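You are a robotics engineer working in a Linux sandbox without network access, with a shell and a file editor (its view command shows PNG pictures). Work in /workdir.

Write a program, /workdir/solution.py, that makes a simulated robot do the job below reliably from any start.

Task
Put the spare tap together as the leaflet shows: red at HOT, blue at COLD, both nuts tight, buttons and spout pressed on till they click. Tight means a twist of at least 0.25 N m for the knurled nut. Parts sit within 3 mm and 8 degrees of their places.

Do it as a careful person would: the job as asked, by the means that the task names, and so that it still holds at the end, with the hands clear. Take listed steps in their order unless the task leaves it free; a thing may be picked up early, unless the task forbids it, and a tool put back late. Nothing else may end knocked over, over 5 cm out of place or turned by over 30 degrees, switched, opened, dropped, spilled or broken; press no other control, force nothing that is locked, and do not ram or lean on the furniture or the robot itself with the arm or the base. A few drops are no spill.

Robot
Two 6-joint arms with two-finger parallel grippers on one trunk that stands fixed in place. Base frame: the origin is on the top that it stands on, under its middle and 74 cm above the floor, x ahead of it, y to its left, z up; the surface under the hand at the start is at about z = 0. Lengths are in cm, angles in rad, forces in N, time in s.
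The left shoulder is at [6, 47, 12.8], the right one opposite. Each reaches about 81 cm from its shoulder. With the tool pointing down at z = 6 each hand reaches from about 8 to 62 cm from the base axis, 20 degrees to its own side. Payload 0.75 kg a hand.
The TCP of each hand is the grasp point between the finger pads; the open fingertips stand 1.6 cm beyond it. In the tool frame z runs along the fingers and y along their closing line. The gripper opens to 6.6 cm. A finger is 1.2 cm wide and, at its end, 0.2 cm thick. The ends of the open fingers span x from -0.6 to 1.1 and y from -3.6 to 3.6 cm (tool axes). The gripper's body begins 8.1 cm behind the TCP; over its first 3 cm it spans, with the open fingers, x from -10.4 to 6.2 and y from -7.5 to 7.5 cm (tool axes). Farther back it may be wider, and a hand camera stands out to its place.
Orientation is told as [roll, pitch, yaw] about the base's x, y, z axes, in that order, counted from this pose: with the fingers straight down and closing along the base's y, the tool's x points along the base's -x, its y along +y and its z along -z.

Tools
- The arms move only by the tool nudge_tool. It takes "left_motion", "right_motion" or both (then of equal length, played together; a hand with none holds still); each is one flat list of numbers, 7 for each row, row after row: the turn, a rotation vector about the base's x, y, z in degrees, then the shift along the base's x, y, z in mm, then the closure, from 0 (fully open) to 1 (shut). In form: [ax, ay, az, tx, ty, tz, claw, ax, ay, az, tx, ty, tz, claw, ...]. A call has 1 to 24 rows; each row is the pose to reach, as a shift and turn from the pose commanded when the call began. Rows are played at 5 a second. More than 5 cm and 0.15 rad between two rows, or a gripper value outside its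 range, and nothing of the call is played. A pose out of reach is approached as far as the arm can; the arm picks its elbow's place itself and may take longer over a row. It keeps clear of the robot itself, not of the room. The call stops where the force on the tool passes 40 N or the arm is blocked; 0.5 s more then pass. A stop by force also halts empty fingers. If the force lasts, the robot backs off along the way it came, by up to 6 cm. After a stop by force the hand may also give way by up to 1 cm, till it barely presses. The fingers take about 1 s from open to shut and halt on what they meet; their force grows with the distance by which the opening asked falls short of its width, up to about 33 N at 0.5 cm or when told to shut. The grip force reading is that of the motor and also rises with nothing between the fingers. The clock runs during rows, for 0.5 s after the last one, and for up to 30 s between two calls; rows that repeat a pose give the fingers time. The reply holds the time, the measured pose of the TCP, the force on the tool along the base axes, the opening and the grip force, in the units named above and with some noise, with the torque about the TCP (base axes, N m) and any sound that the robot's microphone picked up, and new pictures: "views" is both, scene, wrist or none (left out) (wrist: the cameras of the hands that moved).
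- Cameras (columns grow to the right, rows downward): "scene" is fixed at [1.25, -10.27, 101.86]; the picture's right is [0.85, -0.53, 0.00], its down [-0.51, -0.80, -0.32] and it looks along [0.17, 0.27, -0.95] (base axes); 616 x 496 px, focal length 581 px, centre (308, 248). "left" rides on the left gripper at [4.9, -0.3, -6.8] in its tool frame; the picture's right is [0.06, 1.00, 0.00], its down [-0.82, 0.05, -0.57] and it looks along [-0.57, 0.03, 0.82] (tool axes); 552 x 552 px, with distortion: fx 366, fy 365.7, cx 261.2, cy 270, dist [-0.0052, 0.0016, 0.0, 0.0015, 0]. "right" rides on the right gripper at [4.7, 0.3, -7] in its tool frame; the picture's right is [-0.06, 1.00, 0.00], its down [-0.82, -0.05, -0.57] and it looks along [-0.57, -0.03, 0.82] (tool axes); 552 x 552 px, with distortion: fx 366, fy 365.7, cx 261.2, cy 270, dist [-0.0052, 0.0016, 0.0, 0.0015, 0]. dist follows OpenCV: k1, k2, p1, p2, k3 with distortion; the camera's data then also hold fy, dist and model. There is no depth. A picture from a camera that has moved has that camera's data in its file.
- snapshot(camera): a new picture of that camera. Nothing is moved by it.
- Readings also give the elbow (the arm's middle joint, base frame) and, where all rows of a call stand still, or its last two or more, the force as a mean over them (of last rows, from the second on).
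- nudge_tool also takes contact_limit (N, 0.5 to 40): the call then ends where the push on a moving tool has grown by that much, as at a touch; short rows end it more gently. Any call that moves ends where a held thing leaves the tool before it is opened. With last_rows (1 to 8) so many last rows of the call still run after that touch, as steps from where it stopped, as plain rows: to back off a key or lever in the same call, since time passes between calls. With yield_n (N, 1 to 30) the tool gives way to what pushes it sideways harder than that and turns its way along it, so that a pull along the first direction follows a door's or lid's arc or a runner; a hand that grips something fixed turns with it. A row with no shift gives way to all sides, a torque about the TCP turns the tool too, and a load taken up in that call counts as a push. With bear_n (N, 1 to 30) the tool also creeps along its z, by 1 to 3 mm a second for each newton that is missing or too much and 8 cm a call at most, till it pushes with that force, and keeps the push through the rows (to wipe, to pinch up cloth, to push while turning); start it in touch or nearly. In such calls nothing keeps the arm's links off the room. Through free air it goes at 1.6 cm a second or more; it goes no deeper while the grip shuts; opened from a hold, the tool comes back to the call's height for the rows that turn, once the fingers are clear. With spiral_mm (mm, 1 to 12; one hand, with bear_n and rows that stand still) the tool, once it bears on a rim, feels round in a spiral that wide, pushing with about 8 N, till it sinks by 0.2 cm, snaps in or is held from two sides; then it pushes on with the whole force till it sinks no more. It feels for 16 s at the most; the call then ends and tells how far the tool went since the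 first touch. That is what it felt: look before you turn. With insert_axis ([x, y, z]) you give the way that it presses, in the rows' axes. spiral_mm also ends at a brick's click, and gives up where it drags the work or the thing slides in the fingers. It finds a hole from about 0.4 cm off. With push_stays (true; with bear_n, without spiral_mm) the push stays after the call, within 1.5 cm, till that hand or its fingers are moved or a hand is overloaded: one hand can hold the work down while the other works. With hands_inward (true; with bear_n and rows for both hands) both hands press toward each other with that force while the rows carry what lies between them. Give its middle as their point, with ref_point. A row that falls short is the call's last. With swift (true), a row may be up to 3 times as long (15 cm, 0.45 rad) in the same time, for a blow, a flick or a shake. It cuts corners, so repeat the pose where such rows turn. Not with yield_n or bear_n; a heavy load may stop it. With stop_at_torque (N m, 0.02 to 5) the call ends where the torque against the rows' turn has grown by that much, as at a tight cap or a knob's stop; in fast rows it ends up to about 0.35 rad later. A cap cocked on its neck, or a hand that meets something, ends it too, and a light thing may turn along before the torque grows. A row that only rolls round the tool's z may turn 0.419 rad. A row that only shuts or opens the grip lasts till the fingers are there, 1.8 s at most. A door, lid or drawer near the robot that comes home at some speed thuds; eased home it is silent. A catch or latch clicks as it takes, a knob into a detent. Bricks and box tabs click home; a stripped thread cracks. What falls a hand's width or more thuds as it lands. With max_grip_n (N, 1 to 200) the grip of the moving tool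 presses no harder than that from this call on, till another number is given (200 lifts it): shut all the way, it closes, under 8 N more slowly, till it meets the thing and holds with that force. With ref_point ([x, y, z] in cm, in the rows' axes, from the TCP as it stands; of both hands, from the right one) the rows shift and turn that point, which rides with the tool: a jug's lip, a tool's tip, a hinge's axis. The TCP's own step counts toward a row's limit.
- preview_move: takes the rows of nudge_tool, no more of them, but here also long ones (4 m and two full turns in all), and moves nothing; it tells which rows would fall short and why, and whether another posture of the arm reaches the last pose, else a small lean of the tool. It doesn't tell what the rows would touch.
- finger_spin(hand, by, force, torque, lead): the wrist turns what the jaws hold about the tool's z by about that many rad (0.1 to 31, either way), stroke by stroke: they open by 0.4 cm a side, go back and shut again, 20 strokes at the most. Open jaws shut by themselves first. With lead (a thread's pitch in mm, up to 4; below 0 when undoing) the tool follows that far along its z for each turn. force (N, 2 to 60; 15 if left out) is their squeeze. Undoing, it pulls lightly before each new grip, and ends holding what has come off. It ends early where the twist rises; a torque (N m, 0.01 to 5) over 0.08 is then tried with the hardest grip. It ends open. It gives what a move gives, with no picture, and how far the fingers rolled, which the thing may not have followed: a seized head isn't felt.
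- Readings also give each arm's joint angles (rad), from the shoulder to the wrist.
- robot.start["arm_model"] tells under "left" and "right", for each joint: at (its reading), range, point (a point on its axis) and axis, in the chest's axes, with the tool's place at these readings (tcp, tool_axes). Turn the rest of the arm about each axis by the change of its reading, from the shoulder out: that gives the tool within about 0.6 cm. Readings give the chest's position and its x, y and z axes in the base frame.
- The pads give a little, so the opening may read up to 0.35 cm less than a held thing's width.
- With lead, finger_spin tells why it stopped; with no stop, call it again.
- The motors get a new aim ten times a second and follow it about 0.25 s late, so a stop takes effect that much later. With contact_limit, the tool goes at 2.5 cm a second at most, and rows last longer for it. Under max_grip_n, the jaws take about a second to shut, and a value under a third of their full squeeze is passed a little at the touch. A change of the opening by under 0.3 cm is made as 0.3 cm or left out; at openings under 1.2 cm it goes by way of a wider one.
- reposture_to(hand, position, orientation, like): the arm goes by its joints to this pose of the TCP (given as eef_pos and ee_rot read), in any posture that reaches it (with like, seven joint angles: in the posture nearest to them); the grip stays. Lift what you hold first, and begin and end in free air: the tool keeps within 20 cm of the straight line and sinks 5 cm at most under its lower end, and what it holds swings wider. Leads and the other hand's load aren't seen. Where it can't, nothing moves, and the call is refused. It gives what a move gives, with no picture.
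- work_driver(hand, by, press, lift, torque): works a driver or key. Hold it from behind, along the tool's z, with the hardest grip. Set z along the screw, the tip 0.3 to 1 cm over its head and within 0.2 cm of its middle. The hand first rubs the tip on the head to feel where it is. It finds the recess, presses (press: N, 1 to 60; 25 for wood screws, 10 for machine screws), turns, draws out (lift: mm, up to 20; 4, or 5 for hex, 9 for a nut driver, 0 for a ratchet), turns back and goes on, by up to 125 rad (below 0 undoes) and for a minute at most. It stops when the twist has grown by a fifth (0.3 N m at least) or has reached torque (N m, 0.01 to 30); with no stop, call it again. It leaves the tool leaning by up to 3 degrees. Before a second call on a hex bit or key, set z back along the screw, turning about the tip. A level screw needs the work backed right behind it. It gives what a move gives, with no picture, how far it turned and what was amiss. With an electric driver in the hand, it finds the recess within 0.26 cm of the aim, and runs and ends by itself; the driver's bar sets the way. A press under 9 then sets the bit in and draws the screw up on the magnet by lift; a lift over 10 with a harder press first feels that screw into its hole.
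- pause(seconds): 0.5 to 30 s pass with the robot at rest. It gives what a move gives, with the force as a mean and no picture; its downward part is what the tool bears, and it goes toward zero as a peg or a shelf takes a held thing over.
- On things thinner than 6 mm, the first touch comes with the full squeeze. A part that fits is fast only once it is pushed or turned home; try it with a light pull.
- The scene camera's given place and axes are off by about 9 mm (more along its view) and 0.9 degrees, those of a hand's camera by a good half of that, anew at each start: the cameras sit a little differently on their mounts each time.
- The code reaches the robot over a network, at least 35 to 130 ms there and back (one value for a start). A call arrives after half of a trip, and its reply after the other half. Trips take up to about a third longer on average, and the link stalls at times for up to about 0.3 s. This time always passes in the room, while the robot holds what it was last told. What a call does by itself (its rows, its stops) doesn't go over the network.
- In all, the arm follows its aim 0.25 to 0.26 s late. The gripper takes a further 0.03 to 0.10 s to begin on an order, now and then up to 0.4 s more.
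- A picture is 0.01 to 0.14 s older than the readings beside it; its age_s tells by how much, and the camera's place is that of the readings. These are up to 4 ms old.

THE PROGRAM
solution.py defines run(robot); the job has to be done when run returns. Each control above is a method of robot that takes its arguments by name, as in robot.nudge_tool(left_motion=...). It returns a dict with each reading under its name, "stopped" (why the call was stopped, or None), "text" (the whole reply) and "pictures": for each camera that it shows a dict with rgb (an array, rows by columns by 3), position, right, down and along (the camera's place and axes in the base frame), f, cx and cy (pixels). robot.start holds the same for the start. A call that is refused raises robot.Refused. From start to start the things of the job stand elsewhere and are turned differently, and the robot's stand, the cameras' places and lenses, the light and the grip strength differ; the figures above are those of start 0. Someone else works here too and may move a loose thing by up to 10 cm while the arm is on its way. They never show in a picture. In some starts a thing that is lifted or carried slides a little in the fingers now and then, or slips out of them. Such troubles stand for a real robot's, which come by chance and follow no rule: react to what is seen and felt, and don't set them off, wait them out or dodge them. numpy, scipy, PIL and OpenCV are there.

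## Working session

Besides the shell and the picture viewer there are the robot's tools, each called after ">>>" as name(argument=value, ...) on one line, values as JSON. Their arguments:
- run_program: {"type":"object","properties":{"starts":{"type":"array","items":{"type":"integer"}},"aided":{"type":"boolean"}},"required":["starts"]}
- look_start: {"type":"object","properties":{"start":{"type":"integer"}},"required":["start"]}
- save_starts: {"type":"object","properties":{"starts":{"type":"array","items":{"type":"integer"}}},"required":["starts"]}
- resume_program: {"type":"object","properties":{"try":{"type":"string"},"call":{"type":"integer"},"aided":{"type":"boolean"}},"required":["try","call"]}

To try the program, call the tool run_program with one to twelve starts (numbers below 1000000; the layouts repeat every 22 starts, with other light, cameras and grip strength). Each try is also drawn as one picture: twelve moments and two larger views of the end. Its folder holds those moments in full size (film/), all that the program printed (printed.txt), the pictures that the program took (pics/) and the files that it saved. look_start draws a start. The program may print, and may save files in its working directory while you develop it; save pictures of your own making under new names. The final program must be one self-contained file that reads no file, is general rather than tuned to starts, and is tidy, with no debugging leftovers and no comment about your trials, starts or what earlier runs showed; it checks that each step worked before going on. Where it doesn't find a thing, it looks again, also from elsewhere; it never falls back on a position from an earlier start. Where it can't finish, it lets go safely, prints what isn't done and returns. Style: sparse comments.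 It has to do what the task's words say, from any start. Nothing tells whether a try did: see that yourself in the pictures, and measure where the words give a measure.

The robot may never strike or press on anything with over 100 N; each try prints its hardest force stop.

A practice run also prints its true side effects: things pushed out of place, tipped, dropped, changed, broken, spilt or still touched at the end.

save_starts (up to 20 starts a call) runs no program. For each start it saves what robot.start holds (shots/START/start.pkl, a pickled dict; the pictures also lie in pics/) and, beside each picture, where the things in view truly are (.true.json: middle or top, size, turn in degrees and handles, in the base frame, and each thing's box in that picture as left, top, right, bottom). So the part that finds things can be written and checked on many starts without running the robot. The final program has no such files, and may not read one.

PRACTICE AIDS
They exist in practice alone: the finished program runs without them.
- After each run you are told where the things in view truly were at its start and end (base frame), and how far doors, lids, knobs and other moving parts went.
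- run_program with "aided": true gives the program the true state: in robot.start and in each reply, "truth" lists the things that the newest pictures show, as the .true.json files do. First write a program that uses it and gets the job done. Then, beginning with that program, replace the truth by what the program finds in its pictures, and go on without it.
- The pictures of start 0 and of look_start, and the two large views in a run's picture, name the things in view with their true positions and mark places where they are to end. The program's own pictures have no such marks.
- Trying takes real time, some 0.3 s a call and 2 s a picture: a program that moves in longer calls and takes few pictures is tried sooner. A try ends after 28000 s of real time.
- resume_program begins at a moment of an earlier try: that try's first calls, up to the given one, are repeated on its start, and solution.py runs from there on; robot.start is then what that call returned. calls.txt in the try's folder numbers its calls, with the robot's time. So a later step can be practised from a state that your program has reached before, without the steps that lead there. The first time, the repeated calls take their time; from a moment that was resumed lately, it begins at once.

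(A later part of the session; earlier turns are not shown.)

```bash
cd /workdir && ls dev dev/src && wc -l dev/src/*.py && cat dev/N && cat dev/src/a_geom.py dev/src/b_models.py
```

```text
dev:
N
an.py
ba.py
build.py
data1.py
deckobs.pkl
exp2.py
explib.py
fit_spout.py
fit_stands.py
hooks.py
kin.py
layouts.json
lib.py
mock.py
models_dev.py
mont.py
score.py
spout.pkl
src
t1.py
t2.py
t3.py
t4.py
t5.py
t6.py
t7.py
t8.py
t9.py
x_survey.py

dev/src:
a_geom.py
b_models.py
c_view.py
d_kin.py
e_arm.py
f_world.py
g_motion.py
h_plan.py
i_job.py
  200 dev/src/a_geom.py
  126 dev/src/b_models.py
  276 dev/src/c_view.py
   60 dev/src/d_kin.py
  250 dev/src/e_arm.py
  267 dev/src/f_world.py
  174 dev/src/g_motion.py
  124 dev/src/h_plan.py
  177 dev/src/i_job.py
 1654 total
12
"""Assemble the spare tap. Lengths are in cm; poses are 4x4 matrices."""
import itertools

import cv2
import numpy as np
from scipy.linalg import block_diag
from scipy.spatial.transform import Rotation

norm = np.linalg.norm
rad = np.radians
EX, EY, EZ = np.eye(3)


# ---------------------------------------------------------------- geometry

def unit(v):
    return v / (norm(v, axis=-1, keepdims=True) + 1e-12)


def rot(v):
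    x, y, z = v
    a = np.sqrt(x * x + y * y + z * z) + 1e-12
    k = np.array([[0, -z, y], [z, 0, -x], [-y, x, 0]]) / a
    return np.eye(3) + np.sin(a) * k + (1 - np.cos(a)) * k @ k


def rotvec(R):
    return Rotation.from_matrix(R[:3, :3]).as_rotvec()


def pose(p=(0, 0, 0), R=None):
    T = np.eye(4)
    T[:3, 3] = p
    if R is not None:
        T[:3, :3] = R
    return T


def turn(axis, degrees):
    return pose(R=rot(axis * rad(degrees)))


def inv(T):
    return pose(-T[:3, :3].T @ T[:3, 3], T[:3, :3].T)


def apply(T, p):
    return np.asarray(p) @ T[:3, :3].T + T[:3, 3]


def twist(x):
    return pose(x[:3], rot(x[3:]))


def untwist(T):
    return np.r_[T[:3, 3], rotvec(T)]


def shifted(T, d):
    return pose(T[:3, 3] + d, T[:3, :3])


def blend(A, B, s):
    return pose(A[:3, 3] * (1 - s) + B[:3, 3] * s, rot(rotvec(B[:3, :3] @ A[:3, :3].T) * s) @ A[:3, :3])


def distance(A, B):
    return norm(A[:3, 3] - B[:3, 3])


def angle(A, B):
    return np.degrees(np.arccos(np.clip((np.sum(A[:3, :3] * B[:3, :3]) - 1) / 2, -1, 1)))


def tilt(T):
    return np.degrees(np.arccos(np.clip(T[2, 2], -1, 1)))


def heading(T):
    return np.degrees(np.arctan2(T[1, 0] - T[0, 1], T[0, 0] + T[1, 1]))


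def standing(x, y, yaw=0.0, z=0.0):
    return pose((x, y, z), rot(EZ * rad(yaw)))


def adjoint(T):
    """Maps a small twist in T's own frame to the frame that T is given in."""
    A = np.zeros((6, 6))
    A[:3, :3] = A[3:, 3:] = T[:3, :3]
    A[:3, 3:] = np.cross(T[:3, 3], T[:3, :3].T).T
    return A


def thin_out(points, cell):
    return points[np.unique(np.round(points / cell), axis=0, return_index=True)[1]]


def spread(shift, degrees, T=None):
    """Covariance of a twist with these deviations; with T they are along the base's axes, for a twist of T."""
    cov = np.diag(np.r_[np.broadcast_to(shift, 3), rad(np.broadcast_to(degrees, 3))] ** 2)
    A = np.eye(6) if T is None else adjoint(pose(R=T[:3, :3].T))
    return A @ cov @ A.T


# ------------------------------------------------------------ solid models

TABLE, BRASS, WHITE, RED, BLUE, WOOD, DARK, HOLE = range(8)


def circle(r, z, n=28):
    a = (np.arange(n) + 0.5) * 2 * np.pi / n
    return np.c_[1.004 * r * np.cos(a), 1.004 * r * np.sin(a), np.full(n, z)]


def rect(hx, hy, z, r=0.0):
    steps = (0.0, 45.0, 90.0) if r else (0.0,)
    return np.array([[sx * (hx - r) + r * np.cos(rad(90 * k + a)), sy * (hy - r) + r * np.sin(rad(90 * k + a)), z]
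                     for k, (sx, sy) in enumerate(((1, 1), (-1, 1), (-1, -1), (1, -1))) for a in steps])


class Model:
    """Convex pieces for ray casting and collisions, and points along their edges for fitting."""

    def __init__(self, spacing=0.2):
        self.spacing = spacing
        self.pieces, self.edges, self.holes = [], [], []

    def loft(self, rings, material, at=(0, 0, 0), convex=True, fitted=True):
        V = np.array(rings, float) + at
        nxt = np.roll(V, -1, 1)
        side = unit(np.cross(nxt[1:] - V[:-1], V[1:] - nxt[:-1]) * np.sign(
            np.cross(V[0] - V[0].mean(0), nxt[0] - V[0]).sum(0) @ (V[1].mean(0) - V[0].mean(0))))
        cap = unit(np.cross(V - V.mean(1, keepdims=True), nxt - V).sum(1))
        cap *= np.sign(cap[0] @ (V[1].mean(0) - V[0].mean(0)))
        for a, b in [(0, len(V) - 1)] if convex else [(k, k + 1) for k in range(len(V) - 1)]:
            pts = V[a:b + 1].reshape(-1, 3)
            n = np.vstack([side[a:b].reshape(-1, 3), -cap[a], cap[b]])
            centre = pts.mean(0)
            self.pieces.append((n, (pts @ n.T).max(0), material, centre, norm(pts - centre, axis=1).max(), pts))
        if fitted:
            faces = np.concatenate([np.broadcast_to(-cap[0], V[:1].shape), side, np.broadcast_to(cap[-1], V[:1].shape)])
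            self._edge(V, nxt, faces[:-1], faces[1:], material)
            self._edge(V[:-1], V[1:], np.roll(side, 1, 1), side, material)
        return self

    def box(self, lo, hi, material, fitted=True):
        c, h = (np.array(lo) + hi) / 2, (np.array(hi) - lo) / 2
        return self.loft([rect(h[0], h[1], -h[2]), rect(h[0], h[1], h[2])], material, c, fitted=fitted)

    def hole(self, ring, up=1.0):
        n = np.broadcast_to(EZ * up, ring.shape)
        a, b = ring, np.roll(ring, -1, 0)
        self._edge(a, b, n, unit(np.cross(EZ, b - a)), HOLE)
        self.holes.append((ring, EZ * up))
        return self

    def _edge(self, a, b, n1, n2, material):
        rows = np.concatenate([a, b, n1, n2], -1).reshape(-1, 12)
        self.edges.append(np.c_[rows, np.full(len(rows), material)])

    def done(self):
        E = np.vstack(self.edges)
        length = norm(E[:, 3:6] - E[:, :3], axis=1)
        count = np.maximum(1, np.round(length / self.spacing)).astype(int)
        self.edge_of = i = np.repeat(np.arange(len(E)), count)
        self.share = np.concatenate([(np.arange(c) + 0.5) / c for c in count])[:, None]
        self.points = E[i, :3] * (1 - self.share) + E[i, 3:6] * self.share
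        self.tangent = unit(E[i, 3:6] - E[i, :3])
        self.n1, self.n2, self.material = E[i, 6:9], E[i, 9:12], E[i, 12].astype(int)
        self.length = (length / count)[i]
        self.corners = np.vstack([p[5] for p in self.pieces])
        self.centre = (self.corners.min(0) + self.corners.max(0)) / 2
        self.radius = norm(self.corners - self.centre, axis=1).max()
        self.probes = np.vstack([0.75 * p[5][::1 + len(p[5]) // 24] + 0.25 * p[3] for p in self.pieces])
        self.skin = thin_out(self.points, 0.6)
        return self

    def cast(self, origin, rays):
        """Distance and material of the first hit of each unit ray."""
        depth, material = np.full(len(rays), np.inf), np.zeros(len(rays), int)
        for n, d, mat, centre, radius, _ in self.pieces:
            c = centre - origin
            i = np.flatnonzero(c @ c - np.maximum(rays @ c, 0) ** 2 < radius ** 2)
            if len(i):
                slope = rays[i] @ n.T + 1e-12
                t = (d - n @ origin) / slope
                enter = np.where(slope < 0, t, -np.inf).max(1)
                hit = (enter < np.where(slope > 0, t, np.inf).min(1)) & (enter > 0) & (enter < depth[i])
                depth[i[hit]], material[i[hit]] = enter[hit], mat
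        return depth, material

    def clearance(self, points, limit=3.0):
        """Roughly the distance of each point from the model, up to the limit."""
        out = np.full(len(points), float(limit))
        for n, d, _, centre, radius, _ in self.pieces:
            i = np.flatnonzero(((points - centre) ** 2).sum(1) < (radius + limit) ** 2)
            if len(i):
                out[i] = np.minimum(out[i], (points[i] @ n.T - d).max(1))
        return out


DECK_TOP, SEAT_SPACING = 4.0, 10.0
FULL_GAP = 6.6
PINCH = np.array([0.35, 0.0, 1.25])  # where the fingertips meet a part, in the tool frame


def deck_model():
    m = Model(0.35).loft([rect(4.5, 14.5, 2.3, 0.15), rect(4.5, 14.5, 3.9, 0.15), rect(4.4, 14.4, DECK_TOP, 0.1)], WHITE)
    for side in (-1, 0, 1):
        at = (0, side * SEAT_SPACING, DECK_TOP)
        m.loft([rect(2.2, 2.2, 0, 0.24), rect(2.2, 2.2, 0.42, 0.24), rect(2.12, 2.12, 0.5, 0.16)], BRASS, at)
        if side:
            m.loft([circle(1.55, 0.5), circle(1.55, 2.13), circle(1.44, 2.24)], BRASS, at)
            m.box((-4.5, 13.5 * side - 1, 0), (4.5, 13.5 * side + 1, 2.3), WOOD, fitted=False)
            m.box((-1.1, 15.6 * side - 1.1, 0), (1.1, 15.6 * side + 1.1, 0.3), WHITE, fitted=False)
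        else:
            m.loft([rect(0.87, 0.87, 0.5), rect(0.87, 0.87, 3.48), rect(0.67, 0.67, 3.68)], BRASS, at)
    return m


def leaflet_model():
    side = [(-9.6, 0.1), (-9.3, 0.1), (4.8, 26.3), (4.5, 26.3)]
    m = Model(0.8).loft([[(y, -x, z) for y, z in side] for x in (-21.1, 21.1)], WHITE)
    return m.box((-9.3, -21.1, 0), (9.6, 21.1, 0.3), WHITE, fitted=False)


def spout_stand_model():
    m = Model(0.3).box((-4, -6.25, 0), (4, 6.25, 1.4), WOOD)
    for y in (-2.75, 2.75):  # the peg is at one of these two places
        m.box((-0.8, y - 0.8, 1.4), (0.8, y + 0.8, 3.3), WOOD, fitted=False)
    return m


def cartridge_model(colour):
    m = Model(0.15).loft([circle(1.04, 0), circle(1.04, 1.7)], colour)
    m.box((-1.44, -0.24, 1.4), (1.44, 0.24, 1.75), BRASS)
    m.loft([circle(0.65, 1.7, 16), circle(0.65, 3.07, 16)], BRASS)
    m.box((-0.38, -0.38, 3.07), (0.38, 0.38, 5.32), BRASS)
    return m.loft([circle(0.3, 5.32, 12), circle(0.3, 6.2, 12)], BRASS)


def slab_model(half, height, bevel, foot=0.0):
    rings = [rect(half, half, foot, 0.25), rect(half, half, height - bevel, 0.25), rect(half - 0.3, half - 0.3, height, 0.1)]
    return Model(0.15).loft(rings, BRASS)


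def disc_model(radius, height, chamfer, colour):
    return Model(0.15).loft([circle(radius, 0), circle(radius, height - chamfer), circle(radius - chamfer, height)], colour)


def spout_model():
    m = Model(0.25).loft([rect(2.02, 2.02, 0, 0.2), rect(2.02, 2.02, 9.0, 0.2)], BRASS)
    m.loft([rect(2.17, 2.17, 8.85, 0.25), rect(2.17, 2.17, 9.7, 0.25), rect(1.85, 1.85, 10.0, 0.1)], BRASS)
    outer = [(-1.9, 8.26), (-3.7, 9.61), (-5.6, 10.41), (-7.6, 10.63), (-9.5, 10.21), (-11.0, 9.26), (-12.15, 7.91)]
    inner = [(-1.9, 5.6), (-3.8, 7.76), (-5.6, 8.8), (-7.4, 9.17), (-9.0, 8.9), (-10.3, 8.14), (-11.11, 7.21)]
    w = 1.48
    m.loft([[(a, w, b), (a, -w, b), (c, -w, d), (c, w, d)] for (a, b), (c, d) in zip(outer, inner)], BRASS, convex=False)
    return m.loft([circle(0.65, 6.6, 8), circle(0.65, 7.7, 8)], DARK, (-10.7, 0, 0), fitted=False)


def finger_model(gap, root=-5.6):
    m = Model(0.15)
    for side in (1, -1):
        rings = []
        for z in (root, 1.6):
            t = (1.6 - z) / 4.1
            x0, x1, y0, y1 = -0.13 - 1.485 * t, 0.87 + 0.81 * t, gap / 2 + 0.415 * t, gap / 2 + 0.16 + 1.82 * t
            rings.append([(x1, side * y1, z), (x0, side * y1, z), (x0, side * y0, z), (x1, side * y0, z)])
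        m.loft(rings, DARK)
    m.done()
    m.n1[m.points[:, 2] < -2.2] = 0  # only the tapered ends are fitted
    return m


def block(lo, hi, cell=1.6):
    """Points that fill a box."""
    axes = [np.linspace(a, b, 2 + int((b - a) / cell)) for a, b in zip(lo, hi)]
    return np.stack(np.meshgrid(*axes), -1).reshape(-1, 3)


PALM = np.vstack([block((-3, -7.5, -11.1), (3, 7.5, -8.1), 2.2), block((-11.2, -2.4, -13.5), (-6, 2.4, -8.1), 2.8),
                  block((3, -1, -8.5), (6.2, 1, -6.0), 2.6), block((-3.5, -3.5, -22), (3.5, 3.5, -14), 4.1)])


def hand_points(gap):
    tips = block((0, 0, -1), (1, 1, 1), 0.6)
    points = []
    for z in (1.6, 1.0, 0.2, -1.0, -2.5, -4.0, -6.0):
        t = (1.6 - max(z, -4.0)) / 4.1
        x = -0.13 - 1.485 * t + tips[:, 0] * (1 + 2.3 * t + (z < -3))
        y = np.sign(tips[:, 2] + 0.01) * (gap / 2 + 0.415 * t + np.round(tips[:, 1]) * (0.16 + 1.4 * t))
        points.append(np.unique(np.c_[x, y, np.full(len(x), z)], axis=0))
    return np.vstack(points + [PALM])


class Kind:
    """A sort of thing: its shape, how many there are, and the turn about z that leaves it looking the same."""

    def __init__(self, name, model, colour, count=1, symmetry=0, loose=True):
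        self.name, self.model, self.colour = name, model.done(), colour
        self.count, self.symmetry, self.loose = count, symmetry, loose
        self.size = norm(model.corners[:, :2], axis=1).max()

    def resting(self, R):
        """The pose with that orientation in which it stands on the table, its middle over the origin."""
        middle = R[:3, :3] @ self.model.centre
        return shifted(R, -np.r_[middle[:2], apply(R, self.model.corners)[:, 2].min()])


DECK = Kind("deck", deck_model(), WHITE, symmetry=180, loose=False)
LEAFLET = Kind("leaflet", leaflet_model(), WHITE, symmetry=360, loose=False)
SPOUT_STAND = Kind("spout stand", spout_stand_model(), WOOD, symmetry=180, loose=False)
CARTRIDGE_STAND = Kind("cartridge stand", Model(0.3).box((-5, -2.2, 0), (5, 2.2, 1.4), WOOD), WOOD, symmetry=180, loose=False)
RED_CARTRIDGE = Kind("red cartridge", cartridge_model(RED), RED, symmetry=180)
BLUE_CARTRIDGE = Kind("blue cartridge", cartridge_model(BLUE), BLUE, symmetry=180)
NUT = Kind("nut", disc_model(1.89, 1.6, 0.06, BRASS).hole(circle(0.756, 1.6)), BRASS, 2)
COVER = Kind("cover", slab_model(2.6, 3.3, 0.44).hole(circle(0.733, 3.3)), BRASS, 2, 90)
HANDLE = Kind("handle", slab_model(2.2, 2.1, 0.3, 0.7).hole(rect(0.433, 0.433, 2.1))
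              .loft([circle(1.2, 0, 12), circle(1.2, 0.7, 12)], BRASS, fitted=False), BRASS, 2, 90)
RED_BUTTON = Kind("red button", disc_model(0.99, 1.17, 0.14, RED), RED)
BLUE_BUTTON = Kind("blue button", disc_model(0.99, 1.17, 0.14, BLUE), BLUE)
FLANGE = Kind("flange", slab_model(2.7, 1.3, 0.3).hole(rect(0.968, 0.968, 1.3)), BRASS, 1, 90)
SPOUT = Kind("spout", spout_model(), BRASS, symmetry=360)
CARTRIDGES, BUTTONS = (RED_CARTRIDGE, BLUE_CARTRIDGE), (RED_BUTTON, BLUE_BUTTON)
ON_TABLE = (*CARTRIDGES, NUT, COVER, HANDLE, *BUTTONS, FLANGE, SPOUT, SPOUT_STAND, CARTRIDGE_STAND)
```

```bash
cd /workdir && cat dev/src/c_view.py dev/src/d_kin.py
```

```text
# ------------------------------------------------------------------ vision

def ramp(x, lo, hi):
    return np.clip((x - lo) / (hi - lo), 0, 1)


def table_colour(rgb, known=None):
    """The table's tint in this picture. It is the bluest of the large surfaces."""
    r, g, b = np.log(cv2.blur(rgb.astype(np.float32), (5, 5))[::4, ::4].reshape(-1, 3) + 6).T
    tint = np.c_[(r + g) / 2 - b, r - g]
    if known is None:
        return np.median(tint[tint[:, 0] < np.percentile(tint[:, 0], 3) + 0.1], 0)
    plain = norm(tint - known, axis=1) < 0.1
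    return (known + np.median(tint[plain], 0)) / 2 if plain.mean() > 0.12 else known


class View:
    """A picture with its lens, and maps of how much each pixel looks like each material."""

    def __init__(self, picture, balance):
        self.f, self.fy = picture["f"], picture.get("fy", picture["f"])
        self.cx, self.cy = picture["cx"], picture["cy"]
        self.dist = np.array(picture.get("dist", np.zeros(5)), float)
        u, _, vt = np.linalg.svd(np.array([picture["right"], picture["down"], picture["along"]], float).T)
        self.told = pose(picture["position"], u @ vt)
        self.rgb = cv2.GaussianBlur(picture["rgb"].astype(np.float32), (0, 0), 0.7)
        self.height, self.width = self.rgb.shape[:2]
        r, g, b = np.moveaxis(np.log(self.rgb + 6), 2, 0)
        self.yellow = (r + g) / 2 - b - balance[0]
        self.red = r - g - balance[1]
        self.light = (r + g + b) / 3
        self.maps = np.dstack([self.yellow, self.red, self.light]).astype(np.float32)
        self.blocked = np.zeros(self.rgb.shape[:2], np.float32)
        warm = self.red - 0.3 * self.yellow
        self.looks = {
            TABLE: ramp(np.abs(self.yellow), 0.14, 0.08) * ramp(np.abs(self.red), 0.12, 0.07),
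            BRASS: ramp(self.yellow, 0.36, 0.54) * ramp(warm, 0.17, 0.12),
            WOOD: ramp(self.yellow, 0.42, 0.52) * ramp(warm, 0.13, 0.18) * ramp(warm, 0.42, 0.3),
            RED: ramp(warm, 0.3, 0.5),
            BLUE: ramp(-self.yellow, 0.1, 0.25),
        }
        plain = self.light[self.looks[TABLE] > 0.5]
        level = np.median(plain) if len(plain) > 2000 else np.median(self.light) - 0.3
        self.looks[WHITE] = (ramp(self.yellow, 0.14, 0.22) * ramp(self.yellow, 0.55, 0.45) * ramp(warm, 0.25, 0.2)
                             * ramp(self.light - level, -0.1, 0.15))

    def _distortion(self, x, y):
        k1, k2, p1, p2, k3 = self.dist
        r2 = np.minimum(x * x + y * y, 3)
        k = r2 * (k1 + r2 * (k2 + r2 * k3))
        return x * k + 2 * p1 * x * y + p2 * (r2 + 2 * x * x), y * k + p1 * (r2 + 2 * y * y) + 2 * p2 * x * y

    def project(self, P):
        z = np.maximum(P[..., 2], 0.5)
        x, y = P[..., 0] / z, P[..., 1] / z
        dx, dy = self._distortion(np.clip(x, -2, 2), np.clip(y, -2, 2))
        return np.stack([(x + dx) * self.f + self.cx, (y + dy) * self.fy + self.cy], -1)

    def rays(self, uv):
        x, y = (uv[..., 0] - self.cx) / self.f, (uv[..., 1] - self.cy) / self.fy
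        dx, dy = self._distortion(x, y)
        return unit(np.stack([x - dx, y - dy, np.ones_like(x)], -1))

    def inside(self, uv, margin=3):
        return (uv > margin).all(-1) & (uv[..., 0] < self.width - 1 - margin) & (uv[..., 1] < self.height - 1 - margin)

    def sample(self, image, uv):
        flat = uv.reshape(len(uv), -1, 2).astype(np.float32)
        out = cv2.remap(image, flat[..., 0], flat[..., 1], cv2.INTER_LINEAR, borderMode=cv2.BORDER_REPLICATE)
        return out.reshape(uv.shape[:-1] + image.shape[2:])

    def outlines(self, model, T):
        """Picture polygons of a model's pieces, the farthest first, then of its holes."""
        shapes = []
        for piece in sorted(model.pieces, key=lambda p: -norm(apply(T, p[3]))):
            P = apply(T, piece[5])
            if P[:, 2].min() < 1 < P[:, 2].max():
                a, b = P[P[:, 2] >= 1][:, None], P[P[:, 2] < 1][None]
                P = np.vstack([a[:, 0], (a + (b - a) * (a[..., 2:] - 1) / (a[..., 2:] - b[..., 2:])).reshape(-1, 3)])
            if P[:, 2].min() > 0.9:
                shapes.append((cv2.convexHull(self.project(P).astype(np.float32))[:, 0], piece[2]))
        eye = inv(T)[:3, 3]
        return shapes + [(self.project(apply(T, ring)), HOLE) for ring, n in model.holes if (eye - ring[0]) @ n > 0]

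    def mask(self, model, T, grow=0):
        out = np.zeros((self.height, self.width), np.uint8)
        for polygon, _ in self.outlines(model, T):
            corners = np.round(polygon * 8).astype(np.int32)
            cv2.fillConvexPoly(out, corners, 1, shift=3)
            if grow:
                cv2.polylines(out, [corners], True, 1, 2 * grow, shift=3)
        return out

    def agreement(self, model, T, others):
        """The share of a model that is in plain sight, and the share of that where the table shows instead."""
        P = apply(T, model.probes)
        uv = self.project(P)
        clear = self.inside(uv) & (P[:, 2] > 1.5) & (self.sample(self.blocked, uv) < 0.01)
        if clear.any():
            clear &= cast(others, unit(P))[0] > model.cast(inv(T)[:3, 3], unit(P) @ T[:3, :3])[0] - 0.1
        return clear.mean(), self.sample(self.looks[TABLE], uv)[clear].sum() / max(clear.sum(), 1)


class Evidence:
    """Coarse maps of what speaks for or against each material, where the picture is not yet accounted for."""

    def __init__(self, view, unexplained, step):
        self.view, self.step, self.pad = view, step, 40

        def coarse(image):
            small = cv2.resize(image.astype(np.float32), None, fx=1 / step, fy=1 / step, interpolation=cv2.INTER_AREA)
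            return cv2.copyMakeBorder(small, *[self.pad] * 4, cv2.BORDER_CONSTANT)

        self.of = {m: coarse(view.looks[m] * unexplained) for m in (BRASS, WHITE, RED, BLUE, WOOD)}
        table, total = coarse(view.looks[TABLE] * (view.blocked < 0.01)), sum(self.of.values())
        self.inner = {m: 1.4 * e - 0.4 * total - 2 * table for m, e in self.of.items()}
        self.inner[HOLE] = 0.3 * table - 0.5 * self.of[BRASS]

    def match(self, model, T, colour, slide):
        """Best gain of a model's silhouette within so many pixels of its place, and its offset there."""
        shapes = [((p + 0.5) / self.step - 0.5 + self.pad, m) for p, m in self.view.outlines(model, T)]
        if not shapes:
            return -np.inf, np.zeros(2)
        r = min(int(slide / self.step) + 1, self.pad - 1)
        points, size = np.vstack([p for p, _ in shapes]), np.array(self.inner[HOLE].shape[::-1])
        lo = np.clip(np.floor(points.min(0)) - 3, r, size - r - 1).astype(int)
        hi = np.clip(np.ceil(points.max(0)) + 3, lo + 1, size - r).astype(int)
        label = np.zeros((hi - lo)[::-1], np.uint8)
        for polygon, material in shapes:
            inset = polygon - 0.35 * unit(polygon - polygon.mean(0))
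            cv2.fillConvexPoly(label, np.round((inset - lo) * 8).astype(np.int32), material, shift=3)
        window = np.s_[lo[1] - r:hi[1] + r, lo[0] - r:hi[0] + r]
        ring = (cv2.dilate(label, np.ones((5, 5))) > 0) & (label == 0)
        layers = [(self.inner[m], label == m) for m in {m for _, m in shapes} if m in self.inner]
        gain = sum(cv2.matchTemplate(e[window], t.astype(np.float32), cv2.TM_CCORR)
                   for e, t in layers + [(-0.6 * self.of[colour], ring)])
        _, best, _, at = cv2.minMaxLoc(gain)
        return best * self.step ** 2, (np.array(at) - r) * self.step


def cast(bodies, rays):
    """First hit of camera rays among (model, pose in the camera) pairs."""
    depth, material = np.full(len(rays), np.inf), np.zeros(len(rays), int)
    for model, T in bodies:
        c = apply(T, model.centre)
        if len(rays) and c @ c - max((rays @ c).max(), 0) ** 2 < model.radius ** 2:
            d, m = model.cast(inv(T)[:3, 3], rays @ T[:3, :3])
            material = np.where(d < depth, m, material)
            depth = np.minimum(d, depth)
    return depth, material


def contrast(maps, inner, outer):
    """A value that falls from 1 to 0 where the inner material gives way to the outer one."""
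    yellow, red, light = np.moveaxis(maps, -1, 0)
    if inner == outer or inner == HOLE:
        return light * (-2.0 if inner == HOLE else 2.0)
    if RED in (inner, outer):
        value, first = ramp(red - 0.3 * np.maximum(yellow - 0.4, 0), *((0.15, 0.8) if BRASS not in (inner, outer) else (0.4, 0.9))), RED
    elif DARK in (inner, outer):
        value, first = -1.2 * light, DARK
    elif BLUE in (inner, outer):
        value, first = ramp(-yellow, *((0.08, 0.45) if TABLE in (inner, outer) else (-0.6, 0.4))), BLUE
    elif TABLE in (inner, outer):
        value, first = -ramp(yellow, 0.08, 0.6 if WHITE not in (inner, outer) else 0.4), TABLE
    elif WHITE in (inner, outer):
        value, first = -ramp(yellow, 0.5, 1.0), WHITE
    else:
        value, first = ramp(red - 0.35 * yellow, 0.0, 0.25), WOOD
    return value if inner == first else -value


class Outline:
    """The visible edge points of a posed model, and what the picture shows across them."""

    def __init__(self, view, model, T, others=(), reach=8, inner_edges=True):
        P = apply(T, model.points)
        eye = inv(T)[:3, 3] - model.points
        f1, f2 = (model.n1 * eye).sum(1), (model.n2 * eye).sum(1)
        hole = model.material == HOLE
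        i = np.flatnonzero(np.where(hole, f1 > 0.25 * norm(eye, axis=1), f1 * f2 < 0) & (P[:, 2] > 1.5))
        uv = view.project(P[i])
        along = view.project(P[i] + 0.01 * model.tangent[i] @ T[:3, :3].T) - uv
        normal = unit(along[:, ::-1] * [1, -1])
        outward = np.where(hole[i, None], -model.n2[i], model.n1[i] / np.abs(f1[i, None]) + model.n2[i] / np.abs(f2[i, None]))
        normal *= np.sign(((view.project(P[i] + 0.01 * unit(outward) @ T[:3, :3].T) - uv) * normal).sum(1))[:, None]
        weight = np.minimum(norm(along, axis=1) * 100 * model.length[i] / 6, 1)
        keep = view.inside(uv)
        i, uv, normal, weight = i[keep], uv[keep], normal[keep], weight[keep]
        own = norm(P[i], axis=1)
        bodies = [(model, T), *others]
        ahead, _ = cast(bodies, unit(P[i]) if len(i) else P[i])
        behind, outer = cast(bodies, view.rays(uv + 2.5 * normal))
        inner = model.material[i]
        keep = (ahead > own - 0.12) & ((behind > own + 0.05) | (inner == HOLE) | ((outer != inner) & (behind > own - 0.3)))
        if not inner_edges:
            keep &= inner != outer
        self.in_picture = weight[keep].sum()
        if keep.any():
            keep &= view.sample(view.blocked, uv) < 0.01
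        self.index, self.uv, self.normal = i[keep], uv[keep], normal[keep]
        self.inner, self.outer = inner[keep], outer[keep]
        self.weight = weight[keep] * np.where(self.inner == self.outer, 0.3, 1)
        self.view, self.points, self.reach = view, model.points[self.index], reach
        if len(self.index):
            self._scan()

    def _scan(self):
        steps = np.arange(-self.reach - 2, self.reach + 3)
        at = self.uv[:, None] + steps[:, None] * self.normal[:, None]
        maps, rgb = self.view.sample(self.view.maps, at), self.view.sample(self.view.rgb, at)
        value = np.zeros(at.shape[:2])
        for a, b in set(zip(self.inner, self.outer)):
            k = (self.inner == a) & (self.outer == b)
            value[k] = contrast(maps[k], a, b)
        fall = 0.5 * (value[:, :-4] + value[:, 1:-3] - value[:, 3:-1] - value[:, 4:])
        same = (self.inner == self.outer)[:, None]
        self.score = np.clip(np.where(same, np.abs(fall), fall), 0, 1)
        self.score[self.view.sample(self.view.blocked, at[:, 2:-2]) > 0.01] = 0
        self.slope = norm(rgb[:, 2:] - rgb[:, :-2], axis=2)
        self.steps = steps[2:-2]

    def match(self, expected, sigma):
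        """Offset and strength of the likeliest edge near the expected offsets."""
        rows = np.arange(len(expected))
        k = (self.score * (0.02 + np.exp(-0.5 * ((self.steps - expected[:, None]) / sigma) ** 2))).argmax(1)
        strength = self.score[rows, k]
        near = np.clip(k[:, None] + [0, 1, 2], 1, self.slope.shape[1] - 2)
        j = near[rows, self.slope[rows[:, None], near].argmax(1)]
        a, b, c = (self.slope[rows, j + d] for d in (-1, 0, 1))
        peak = (b >= a) & (b >= c)
        fine = np.clip(0.5 * (a - c) / np.minimum(a - 2 * b + c, -1e-6), -0.5, 0.5)
        return np.where(peak, j - 1 + fine, k) - self.reach, ramp(strength, 0.06, 0.4) * np.where(peak, 1, 0.4)

    def offsets(self, T):
        """How far each point has moved along its normal at pose T, and the derivative by a twist."""
        P = apply(T, self.points)
        n = self.normal * self.view.f / P[:, 2:]
        g = np.c_[n, -(n * P[:, :2]).sum(1) / P[:, 2]] @ T[:3, :3]
        return ((self.view.project(P) - self.uv) * self.normal).sum(1), np.c_[g, np.cross(self.points, g)]


class Fit:
    """A model's pose in a picture; info is what the picture tells about a twist in the model's frame."""

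    def __init__(self, T, info=None, pull=None, quality=0.0, amount=0.0, seen=0.0):
        self.T, self.quality, self.amount, self.seen = T, quality, amount, seen
        self.info = np.zeros((6, 6)) if info is None else info
        self.pull = np.zeros(6) if pull is None else pull


def fit(view, model, T, cov, others=(), reaches=(12, 5, 3), start=None):
    """Refine the pose T, known up to the covariance cov, from the model's edges."""
    prior, T0, T = np.linalg.inv(cov), T, T if start is None else start
    for reach in reaches:
        line = Outline(view, model, T, others, reach, inner_edges=reach < 6)
        if len(line.index) < 6:
            return Fit(T0)
        for sigma in np.geomspace(max(reach * 0.7, 2), max(reach * 0.2, 1.2), 4):
            offset, J = line.offsets(T)
            found, strength = line.match(offset, sigma)
            scale = max(sigma * 0.5, 0.6)
            x, away = np.zeros(6), untwist(inv(T0) @ T)
            for _ in range(3):
                error = found - offset - J @ x
                w = line.weight * strength / (1 + (error / scale) ** 2) ** 1.5 / (1.5 * scale) ** 2
                H = J.T @ (J * w[:, None])
                x = np.linalg.solve(H + prior, J.T @ (w * (found - offset)) - prior @ away)
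            T = T @ twist(x)
    error = found - line.offsets(T)[0]
    good = line.weight * strength * (np.abs(error) < 1.3)
    main = line.inner != line.outer
    return Fit(T, H, J.T @ (w * error), good[main].sum() / (line.weight[main].sum() + 1), good.sum(),
               line.weight.sum() / (line.in_picture + 1e-6))


# -------------------------------------------------------------- kinematics

DOWN = np.diag([-1.0, 1, -1])


class Chain:
    """One arm's links, from the robot's own arm model. Joints: waist, shoulder, elbow, roll, wrist, spin."""

    def __init__(self, start, hand):
        model, used = start["arm_model"][hand], [0, 1, 3, 4, 5, 6]
        chest = pose(start["chest position"], np.array(start["chest axes"]).T)
        point = apply(chest, np.array(model["point"])[used])
        self.shoulder = point[1]
        self.upper, self.fore = norm(point[2] - point[1]), norm(point[4] - point[2])
        self.hand = norm(apply(chest, model["tcp"]) - point[4])
        self.side = 1 if hand == "left" else -1
        rise = np.arcsin((point[2, 2] - point[1, 2]) / self.upper)
        if (point[2] - point[1])[:2] @ (point[4] - point[1])[:2] < 0:
            rise = np.pi - rise
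        self.crank = np.pi / 2 - rise - model["at"][1]
        limits = np.array(model["range"])[used]
        self.low, self.high = limits[:, 0], limits[:, 1]

    def frames(self, q):
        """Tool pose, and a point and the axis of each joint."""
        A = rot(EZ * q[0])
        B = A @ rot(EY * (q[1] + self.crank - np.pi / 2))
        C = A @ rot(EY * (q[1] + q[2] - np.pi / 2))
        D = C @ rot(EX * q[3])
        E = D @ rot(EY * q[4])
        elbow = self.shoulder + B[:, 0] * self.upper
        wrist = elbow + C[:, 0] * self.fore
        R = E @ rot(EX * q[5]) @ np.array([[0, 0, 1.0], [0, 1, 0], [-1, 0, 0]])
        points = np.array([self.shoulder, self.shoulder, elbow, wrist, wrist, wrist])
        return pose(wrist + E[:, 0] * self.hand, R), points, np.array([EZ, A[:, 1], A[:, 1], C[:, 0], D[:, 1], E[:, 0]])

    def tool(self, q):
        return self.frames(q)[0]

    def jacobian(self, q):
        """Shift and turn of the TCP, in base axes, for each joint."""
        T, points, axes = self.frames(q)
        return np.vstack([np.cross(axes, T[:3, 3] - points).T, axes.T])

    def stretch(self, T):
        return norm(T[:3, 3] - T[:3, 2] * self.hand - self.shoulder)

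    def joints(self, T):
        w = T[:3, 3] - T[:3, 2] * self.hand - self.shoulder
        a, b = self.upper, self.fore
        d = np.clip(norm(w), 5, a + b - 1e-3)
        waist = np.arctan2(w[1], w[0])
        rise = np.arctan2(w[2], np.hypot(w[0], w[1])) + np.arccos((a * a + d * d - b * b) / (2 * a * d))
        bend = np.pi - np.arccos((a * a + b * b - d * d) / (2 * a * b))
        M = (rot(EZ * waist) @ rot(EY * (bend - rise))).T @ T[:3, :3]
        wrist, roll = np.arccos(np.clip(M[0, 2], -1, 1)), np.arctan2(M[1, 2], -M[2, 2])
        N = (rot(EX * roll) @ rot(EY * wrist)).T @ M
        return np.array([waist, np.pi / 2 - rise - self.crank, bend + self.crank, roll, wrist, np.arctan2(N[2, 1], N[1, 1])])
```

```bash
cd /workdir && cat dev/src/e_arm.py
```

```text
class Filter:
    """Extended Kalman filter over the errors of the arms and the poses of the things."""

    def __init__(self):
        self.P, self.nodes = np.zeros((0, 0)), []

    def add(self, node, cov):
        node.slot = np.arange(len(cov)) + len(self.P)
        self.P = block_diag(self.P, cov)
        self.nodes.append(node)

    def remove(self, node):
        self.P = np.delete(np.delete(self.P, node.slot, 0), node.slot, 1)
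        self.nodes.remove(node)
        for other in self.nodes:
            other.slot = other.slot - len(node.slot) * (other.slot[0] > node.slot[0])

    def loosen(self, slot, cov, keep=1.0):
        self.P[slot, :] *= keep
        self.P[:, slot] *= keep
        self.P[np.ix_(slot, slot)] += cov

    def rows(self, node, J):
        out = np.zeros((6, len(self.P)))
        out[:, node.slot] = J
        return out

    def correct(self, J, info, gradient):
        PJ = self.P @ J.T
        K = PJ @ np.linalg.inv(np.eye(6) + info @ J @ PJ)
        step = K @ gradient
        self.P -= K @ info @ PJ.T
        self.P = (self.P + self.P.T) / 2
        for node in self.nodes:
            node.amend(step[node.slot])


# --------------------------------------------------------------------- arm

class Trouble(Exception):
    """A step did not go as planned and may be tried again."""


class Arm:
    """One arm: where its tool truly is, and how to get it somewhere despite the friction in its joints.

    The errors are six joint offsets, the sag of two joints, a shift of the base, a twist of the tool,
    and a small twist that holds only near the present posture.
    """

    DRIFT = spread(0.04, 0.13)
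    JITTER = np.array([1.0, 2.0, 1.5, 1.0, 1.3, 1.3]) * 1e-3

    def __init__(self, robot, hand, kalman):
        self.robot, self.hand, self.kalman = robot, hand, kalman
        self.chain = Chain(robot.start, hand)
        self.error = np.zeros(23)
        kalman.add(self, block_diag(np.diag(np.r_[[0.04] * 6, 0.01, 0.01, [0.35] * 3] ** 2), spread(0.05, 0.3), self.DRIFT))
        self.lag = np.array([[4, 44, 14, 4, 6, 7], [-4, 0, 0, -5, -8, -6]]) * 1e-3  # moving down, up in angle
        self.way = np.zeros(6, int)
        self.q = self.mount = self.balance = self.held = None
        self.read(robot.start)
        self.aim, self.synced = self.q, False
        self.claw, self.grip_limit = 0.0, None
        self.home = self.chain.joints(pose((23, 50 * self.chain.side, 26), DOWN))

    def read(self, reply):
        hand = self.hand
        self.reply = reply
        self.told = pose(reply[hand + "_eef_pos"], Rotation.from_euler("xyz", reply[hand + "_ee_rot"]).as_matrix() @ DOWN)
        q = self.chain.joints(self.told)
        if self.q is not None:
            keep = np.exp(-norm((q - self.q) * [4, 4, 3, 2, 2, 1]))
            self.kalman.loosen(self.slot[17:], (1 - keep ** 2) * self.DRIFT, keep)
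            self.error[17:] *= keep
        self.q, self.gap = q, reply[hand + "_finger_gap"]
        self.force = np.array(reply.get(hand + "_mean force", reply[hand + "_force"]), float)
        return reply

    def loads(self, q):
        upper, fore = np.sin(q[1] + self.chain.crank), np.sin(q[1] + q[2])
        return 0.6 * (upper + fore), fore

    def offsets(self, q):
        return self.error[:6] + np.r_[0, self.error[6:8] * self.loads(q), 0, 0, 0]

    def pose(self, q=None):
        q = self.q if q is None else q
        return shifted(self.chain.tool(q + self.offsets(q)), self.error[8:11]) @ twist(self.error[11:17] + self.error[17:])

    def solve(self, T):
        q = self.chain.joints(shifted(T @ inv(twist(self.error[11:17] + self.error[17:])), -self.error[8:11]))
        return q - self.offsets(q - self.error[:6])

    def slack(self, T):
        """How far the nearest joint stays from its limit, in rad; below 0 where the pose is out of reach."""
        q, chain = self.solve(T), self.chain
        bend = min(q[2], q[2] + self.offsets(q)[2]) - chain.crank
        return min((q - chain.low).min() - 0.04, (chain.high - q).min() - 0.04, bend - 0.2, q[4] - 0.35)

    def camera(self):
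        return self.pose() @ self.mount

    def jacobian(self):
        own, J = adjoint(pose(R=self.pose()[:3, :3].T)), self.chain.jacobian(self.q)
        return self.kalman.rows(self, np.c_[own @ J, own @ J[:, 1:3] * self.loads(self.q), own[:, :3], np.eye(6), np.eye(6)])

    def amend(self, step):
        self.error += step

    def load_scale(self, q):
        return np.array([1, 0.1 + 0.95 * max(self.loads(q)[0], 0.1), 1, 1, 1, 1])

    def aim_for(self, q, way):
        return q - self.lag[(way > 0).astype(int), range(6)] * self.load_scale(q)

    def play(self, aims, views="none", **options):
        """Run rows through these joint aims."""
        for first in range(0, len(aims), 24):
            part, origin, rows = aims[first:first + 24], self.chain.tool(self.aim), []
            for aim in part:
                T = self.chain.tool(aim)
                rows += [*np.degrees(rotvec(T @ inv(origin))), *(10 * (T - origin)[:3, 3]), self.claw]
            self.read(self.robot.nudge_tool(**{self.hand + "_motion": [float(v) for v in rows]}, views=views, **options))
            self.aim = part[-1]
            if self.reply["stopped"] or "out of reach" in self.reply["text"]:
                self.aim, self.synced = self.q, False
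                note(self.hand, "STOP", self.reply["text"][self.reply["text"].find("chest axes") + 60:])  #D
                raise Trouble("the arm was stopped")

    def steps(self, a, b, pace):
        poses = [self.chain.tool(a + (b - a) * s) for s in np.linspace(0, 1, 5)]
        rows = 4 * max(max(distance(A, B) / pace, angle(A, B) / 7.5) for A, B in zip(poses, poses[1:]))
        return list(np.linspace(a, b, int(np.ceil(max(rows, 0.1))) + 1)[1:])

    def follow(self, path, pace=3.5, hold=1, **options):
        """Go through these joint angles, aiming past each by what the friction holds back."""
        aims, q = [self.aim], self.q
        for goal in path:
            moving = np.abs(goal - q) > 0.002
            way = np.where(moving, np.sign(goal - q), self.way).astype(int)
            turning, self.way = way != self.way, way
            taken_up = aims[-1] + 0.85 * turning * (self.aim_for(q, way) - aims[-1])
            for aim in [taken_up] * int(turning.any()) + [np.where(moving, self.aim_for(goal, way), aims[-1])]:
                aims += self.steps(aims[-1], np.clip(aim, self.chain.low + 0.01, self.chain.high - 0.01), pace)
            q = np.where(moving, goal, q)
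        self.play(aims[1:] + aims[-1:] * hold, **options)

    def relax(self):
        """Aim where the joints stand, so that the tool pushes nowhere."""
        aim = self.q - self.lag.mean(0) * self.load_scale(self.q)
        self.way = np.zeros(6, int)
        self.play(self.steps(self.aim, aim, 2.0))

    def glide(self, T, pace=2.0, **options):
        """Move the tool along a straight line."""
        start = self.pose()
        count = int(max(distance(start, T) / 2, angle(start, T) / 7)) + 1
        self.follow([self.solve(blend(start, T, (k + 1) / count)) for k in range(count)], pace, **options)

    def sync(self):
        """Rows count from the commanded pose; this makes it known again. Only for free air."""
        aim = self.aim_for(self.q, np.array([1, -1, -1, 1, 1, 1]))
        T = self.chain.tool(aim)
        self.read(self.robot.reposture_to(
            hand=self.hand, position=[float(v) for v in T[:3, 3]], like=self.reply[self.hand + "_joint angles"],
            orientation=[float(v) for v in Rotation.from_matrix(T[:3, :3] @ DOWN).as_euler("xyz")]))
        self.aim, self.synced = aim, True

    def adjust(self, T, point, tolerance, learn=True):
        """One correction toward T, made with those joints whose sticking does least harm. False if none helps."""
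        now = self.pose()
        at = apply(now, point)
        miss = np.r_[apply(T, point) - at, rotvec(T @ inv(now))] / tolerance
        J = self.chain.jacobian(self.q)
        J[:3] += np.cross(J[3:].T, at - now[:3, 3]).T
        J /= tolerance[:, None]
        best, best_step = miss @ miss - 0.5, None
        for used in map(np.array, itertools.product((False, True), repeat=6)):
            A, step = J[:, used], np.zeros(6)
            step[used] = np.linalg.solve(A.T @ A + 100 * np.eye(used.sum()), A.T @ miss)
            turning = np.sign(step) != self.way
            jitter = used * (self.JITTER + turning * 0.1 * (self.lag[0] - self.lag[1]))
            cost = ((miss - J @ step) ** 2).sum() + 0.5 * ((J * jitter) ** 2).sum()
            if cost < best:
                best, best_step = cost, step
        if best_step is None:
            return False
        used, before = best_step != 0, self.q
        way = np.where(used, np.sign(best_step), self.way).astype(int)
        aim = np.where(used, self.aim_for(self.q + best_step, way), self.aim)
        aim = np.where(used & ((aim - self.aim) * way < 0.0007), self.aim + way * 0.0007, aim)
        self.way = way
        self.play(self.steps(self.aim, aim, 1.0) + [aim])
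        note(self.hand, "adjust", miss * tolerance * [10, 10, 10, 57, 57, 57], "want", best_step * 1e3, "got", (self.q - before) * 1e3, "lag", (self.q - self.aim) * 1e3, self.force, level=2)  #D
        if learn:
            for j in np.flatnonzero(used):
                lag = (self.q[j] - self.aim[j]) / self.load_scale(self.q)[j]
                self.lag[int(way[j] > 0), j] += 0.7 * (lag - self.lag[int(way[j] > 0), j])
        return True

    def settle(self, T, point=PINCH, side=0.05, height=0.15, degrees=0.7, tries=6):
        tolerance = np.r_[side, side, height, [rad(degrees)] * 3]
        for _ in range(tries):
            if not self.adjust(T, point, tolerance):
                break

    def lower(self, T, push, beyond=0.0, step=0.4):
        """Go down to T and a little beyond, till the push has grown by so much. Returns the height still left."""
        start = self.pose()
        depth, change = start[2, 3] - T[2, 3], self.solve(T) - self.q
        moving = np.abs(change) > 0.004
        moving[1] = True
        change[1] = max(change[1], 1e-3)
        resting = self.q - self.lag.mean(0) * self.load_scale(self.q)
        free = self.force[2] if self.way[1] > 0 else 5.0
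        self.way = (np.sign(change) * moving).astype(int)
        gone, clicked = 0.0, False
        while gone < depth + beyond - 0.01:
            pushing = self.force[2] - free > 3
            gone = min(gone + (0.25 if pushing else step), depth + beyond)
            goal = shifted(blend(start, T, np.clip(gone / max(depth, 0.01), 0, 1)), -EZ * max(gone - depth, 0))
            aim = np.where(moving, self.aim_for(self.solve(goal), self.way), resting)
            self.play(self.steps(self.aim, aim, 0.6) + [aim])
            clicked |= "click" in self.reply["text"]
            note(self.hand, "lower %.2f of %.2f" % (gone, depth), (self.pose() - T)[:3, 3], "F", self.force, "gap", self.gap, level=2)  #D
            if self.force[2] - free > push:
                break
        self.clicked = clicked
        return self.pose()[2, 3] - T[2, 3]

    def set_gap(self, gap, rows=4, **options):
        self.claw = float(np.clip(1 - gap / FULL_GAP, 0, 1))
        self.play([self.aim] * rows, **options)

    def picture(self):
        self.play([self.aim], views="wrist")
        picture = self.reply["pictures"].get(self.hand) or self.robot.snapshot(camera=self.hand)["pictures"][self.hand]
        self.balance = table_colour(picture["rgb"], self.balance)
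        view = View(picture, self.balance)
        if self.mount is None:
            told, model = inv(view.told) @ self.told, finger_model(self.gap, -2.5)
            fits = [fit(view, model, told, spread([0.42, 0.3, 0.52], 0.3), reaches=(25, 12, 5, 3), start=told @ pose((x, y, 0)))
                    for x in (-0.5, 0, 0.5) for y in (-0.4, 0, 0.4)]
            self.mount = inv(max(fits, key=lambda f: f.quality).T)
            note(self.hand, "mount", untwist(told @ self.mount), max(f.quality for f in fits))  #D
        view.blocked = view.mask(finger_model(self.gap), inv(self.mount), 3).astype(np.float32)
        return view
```

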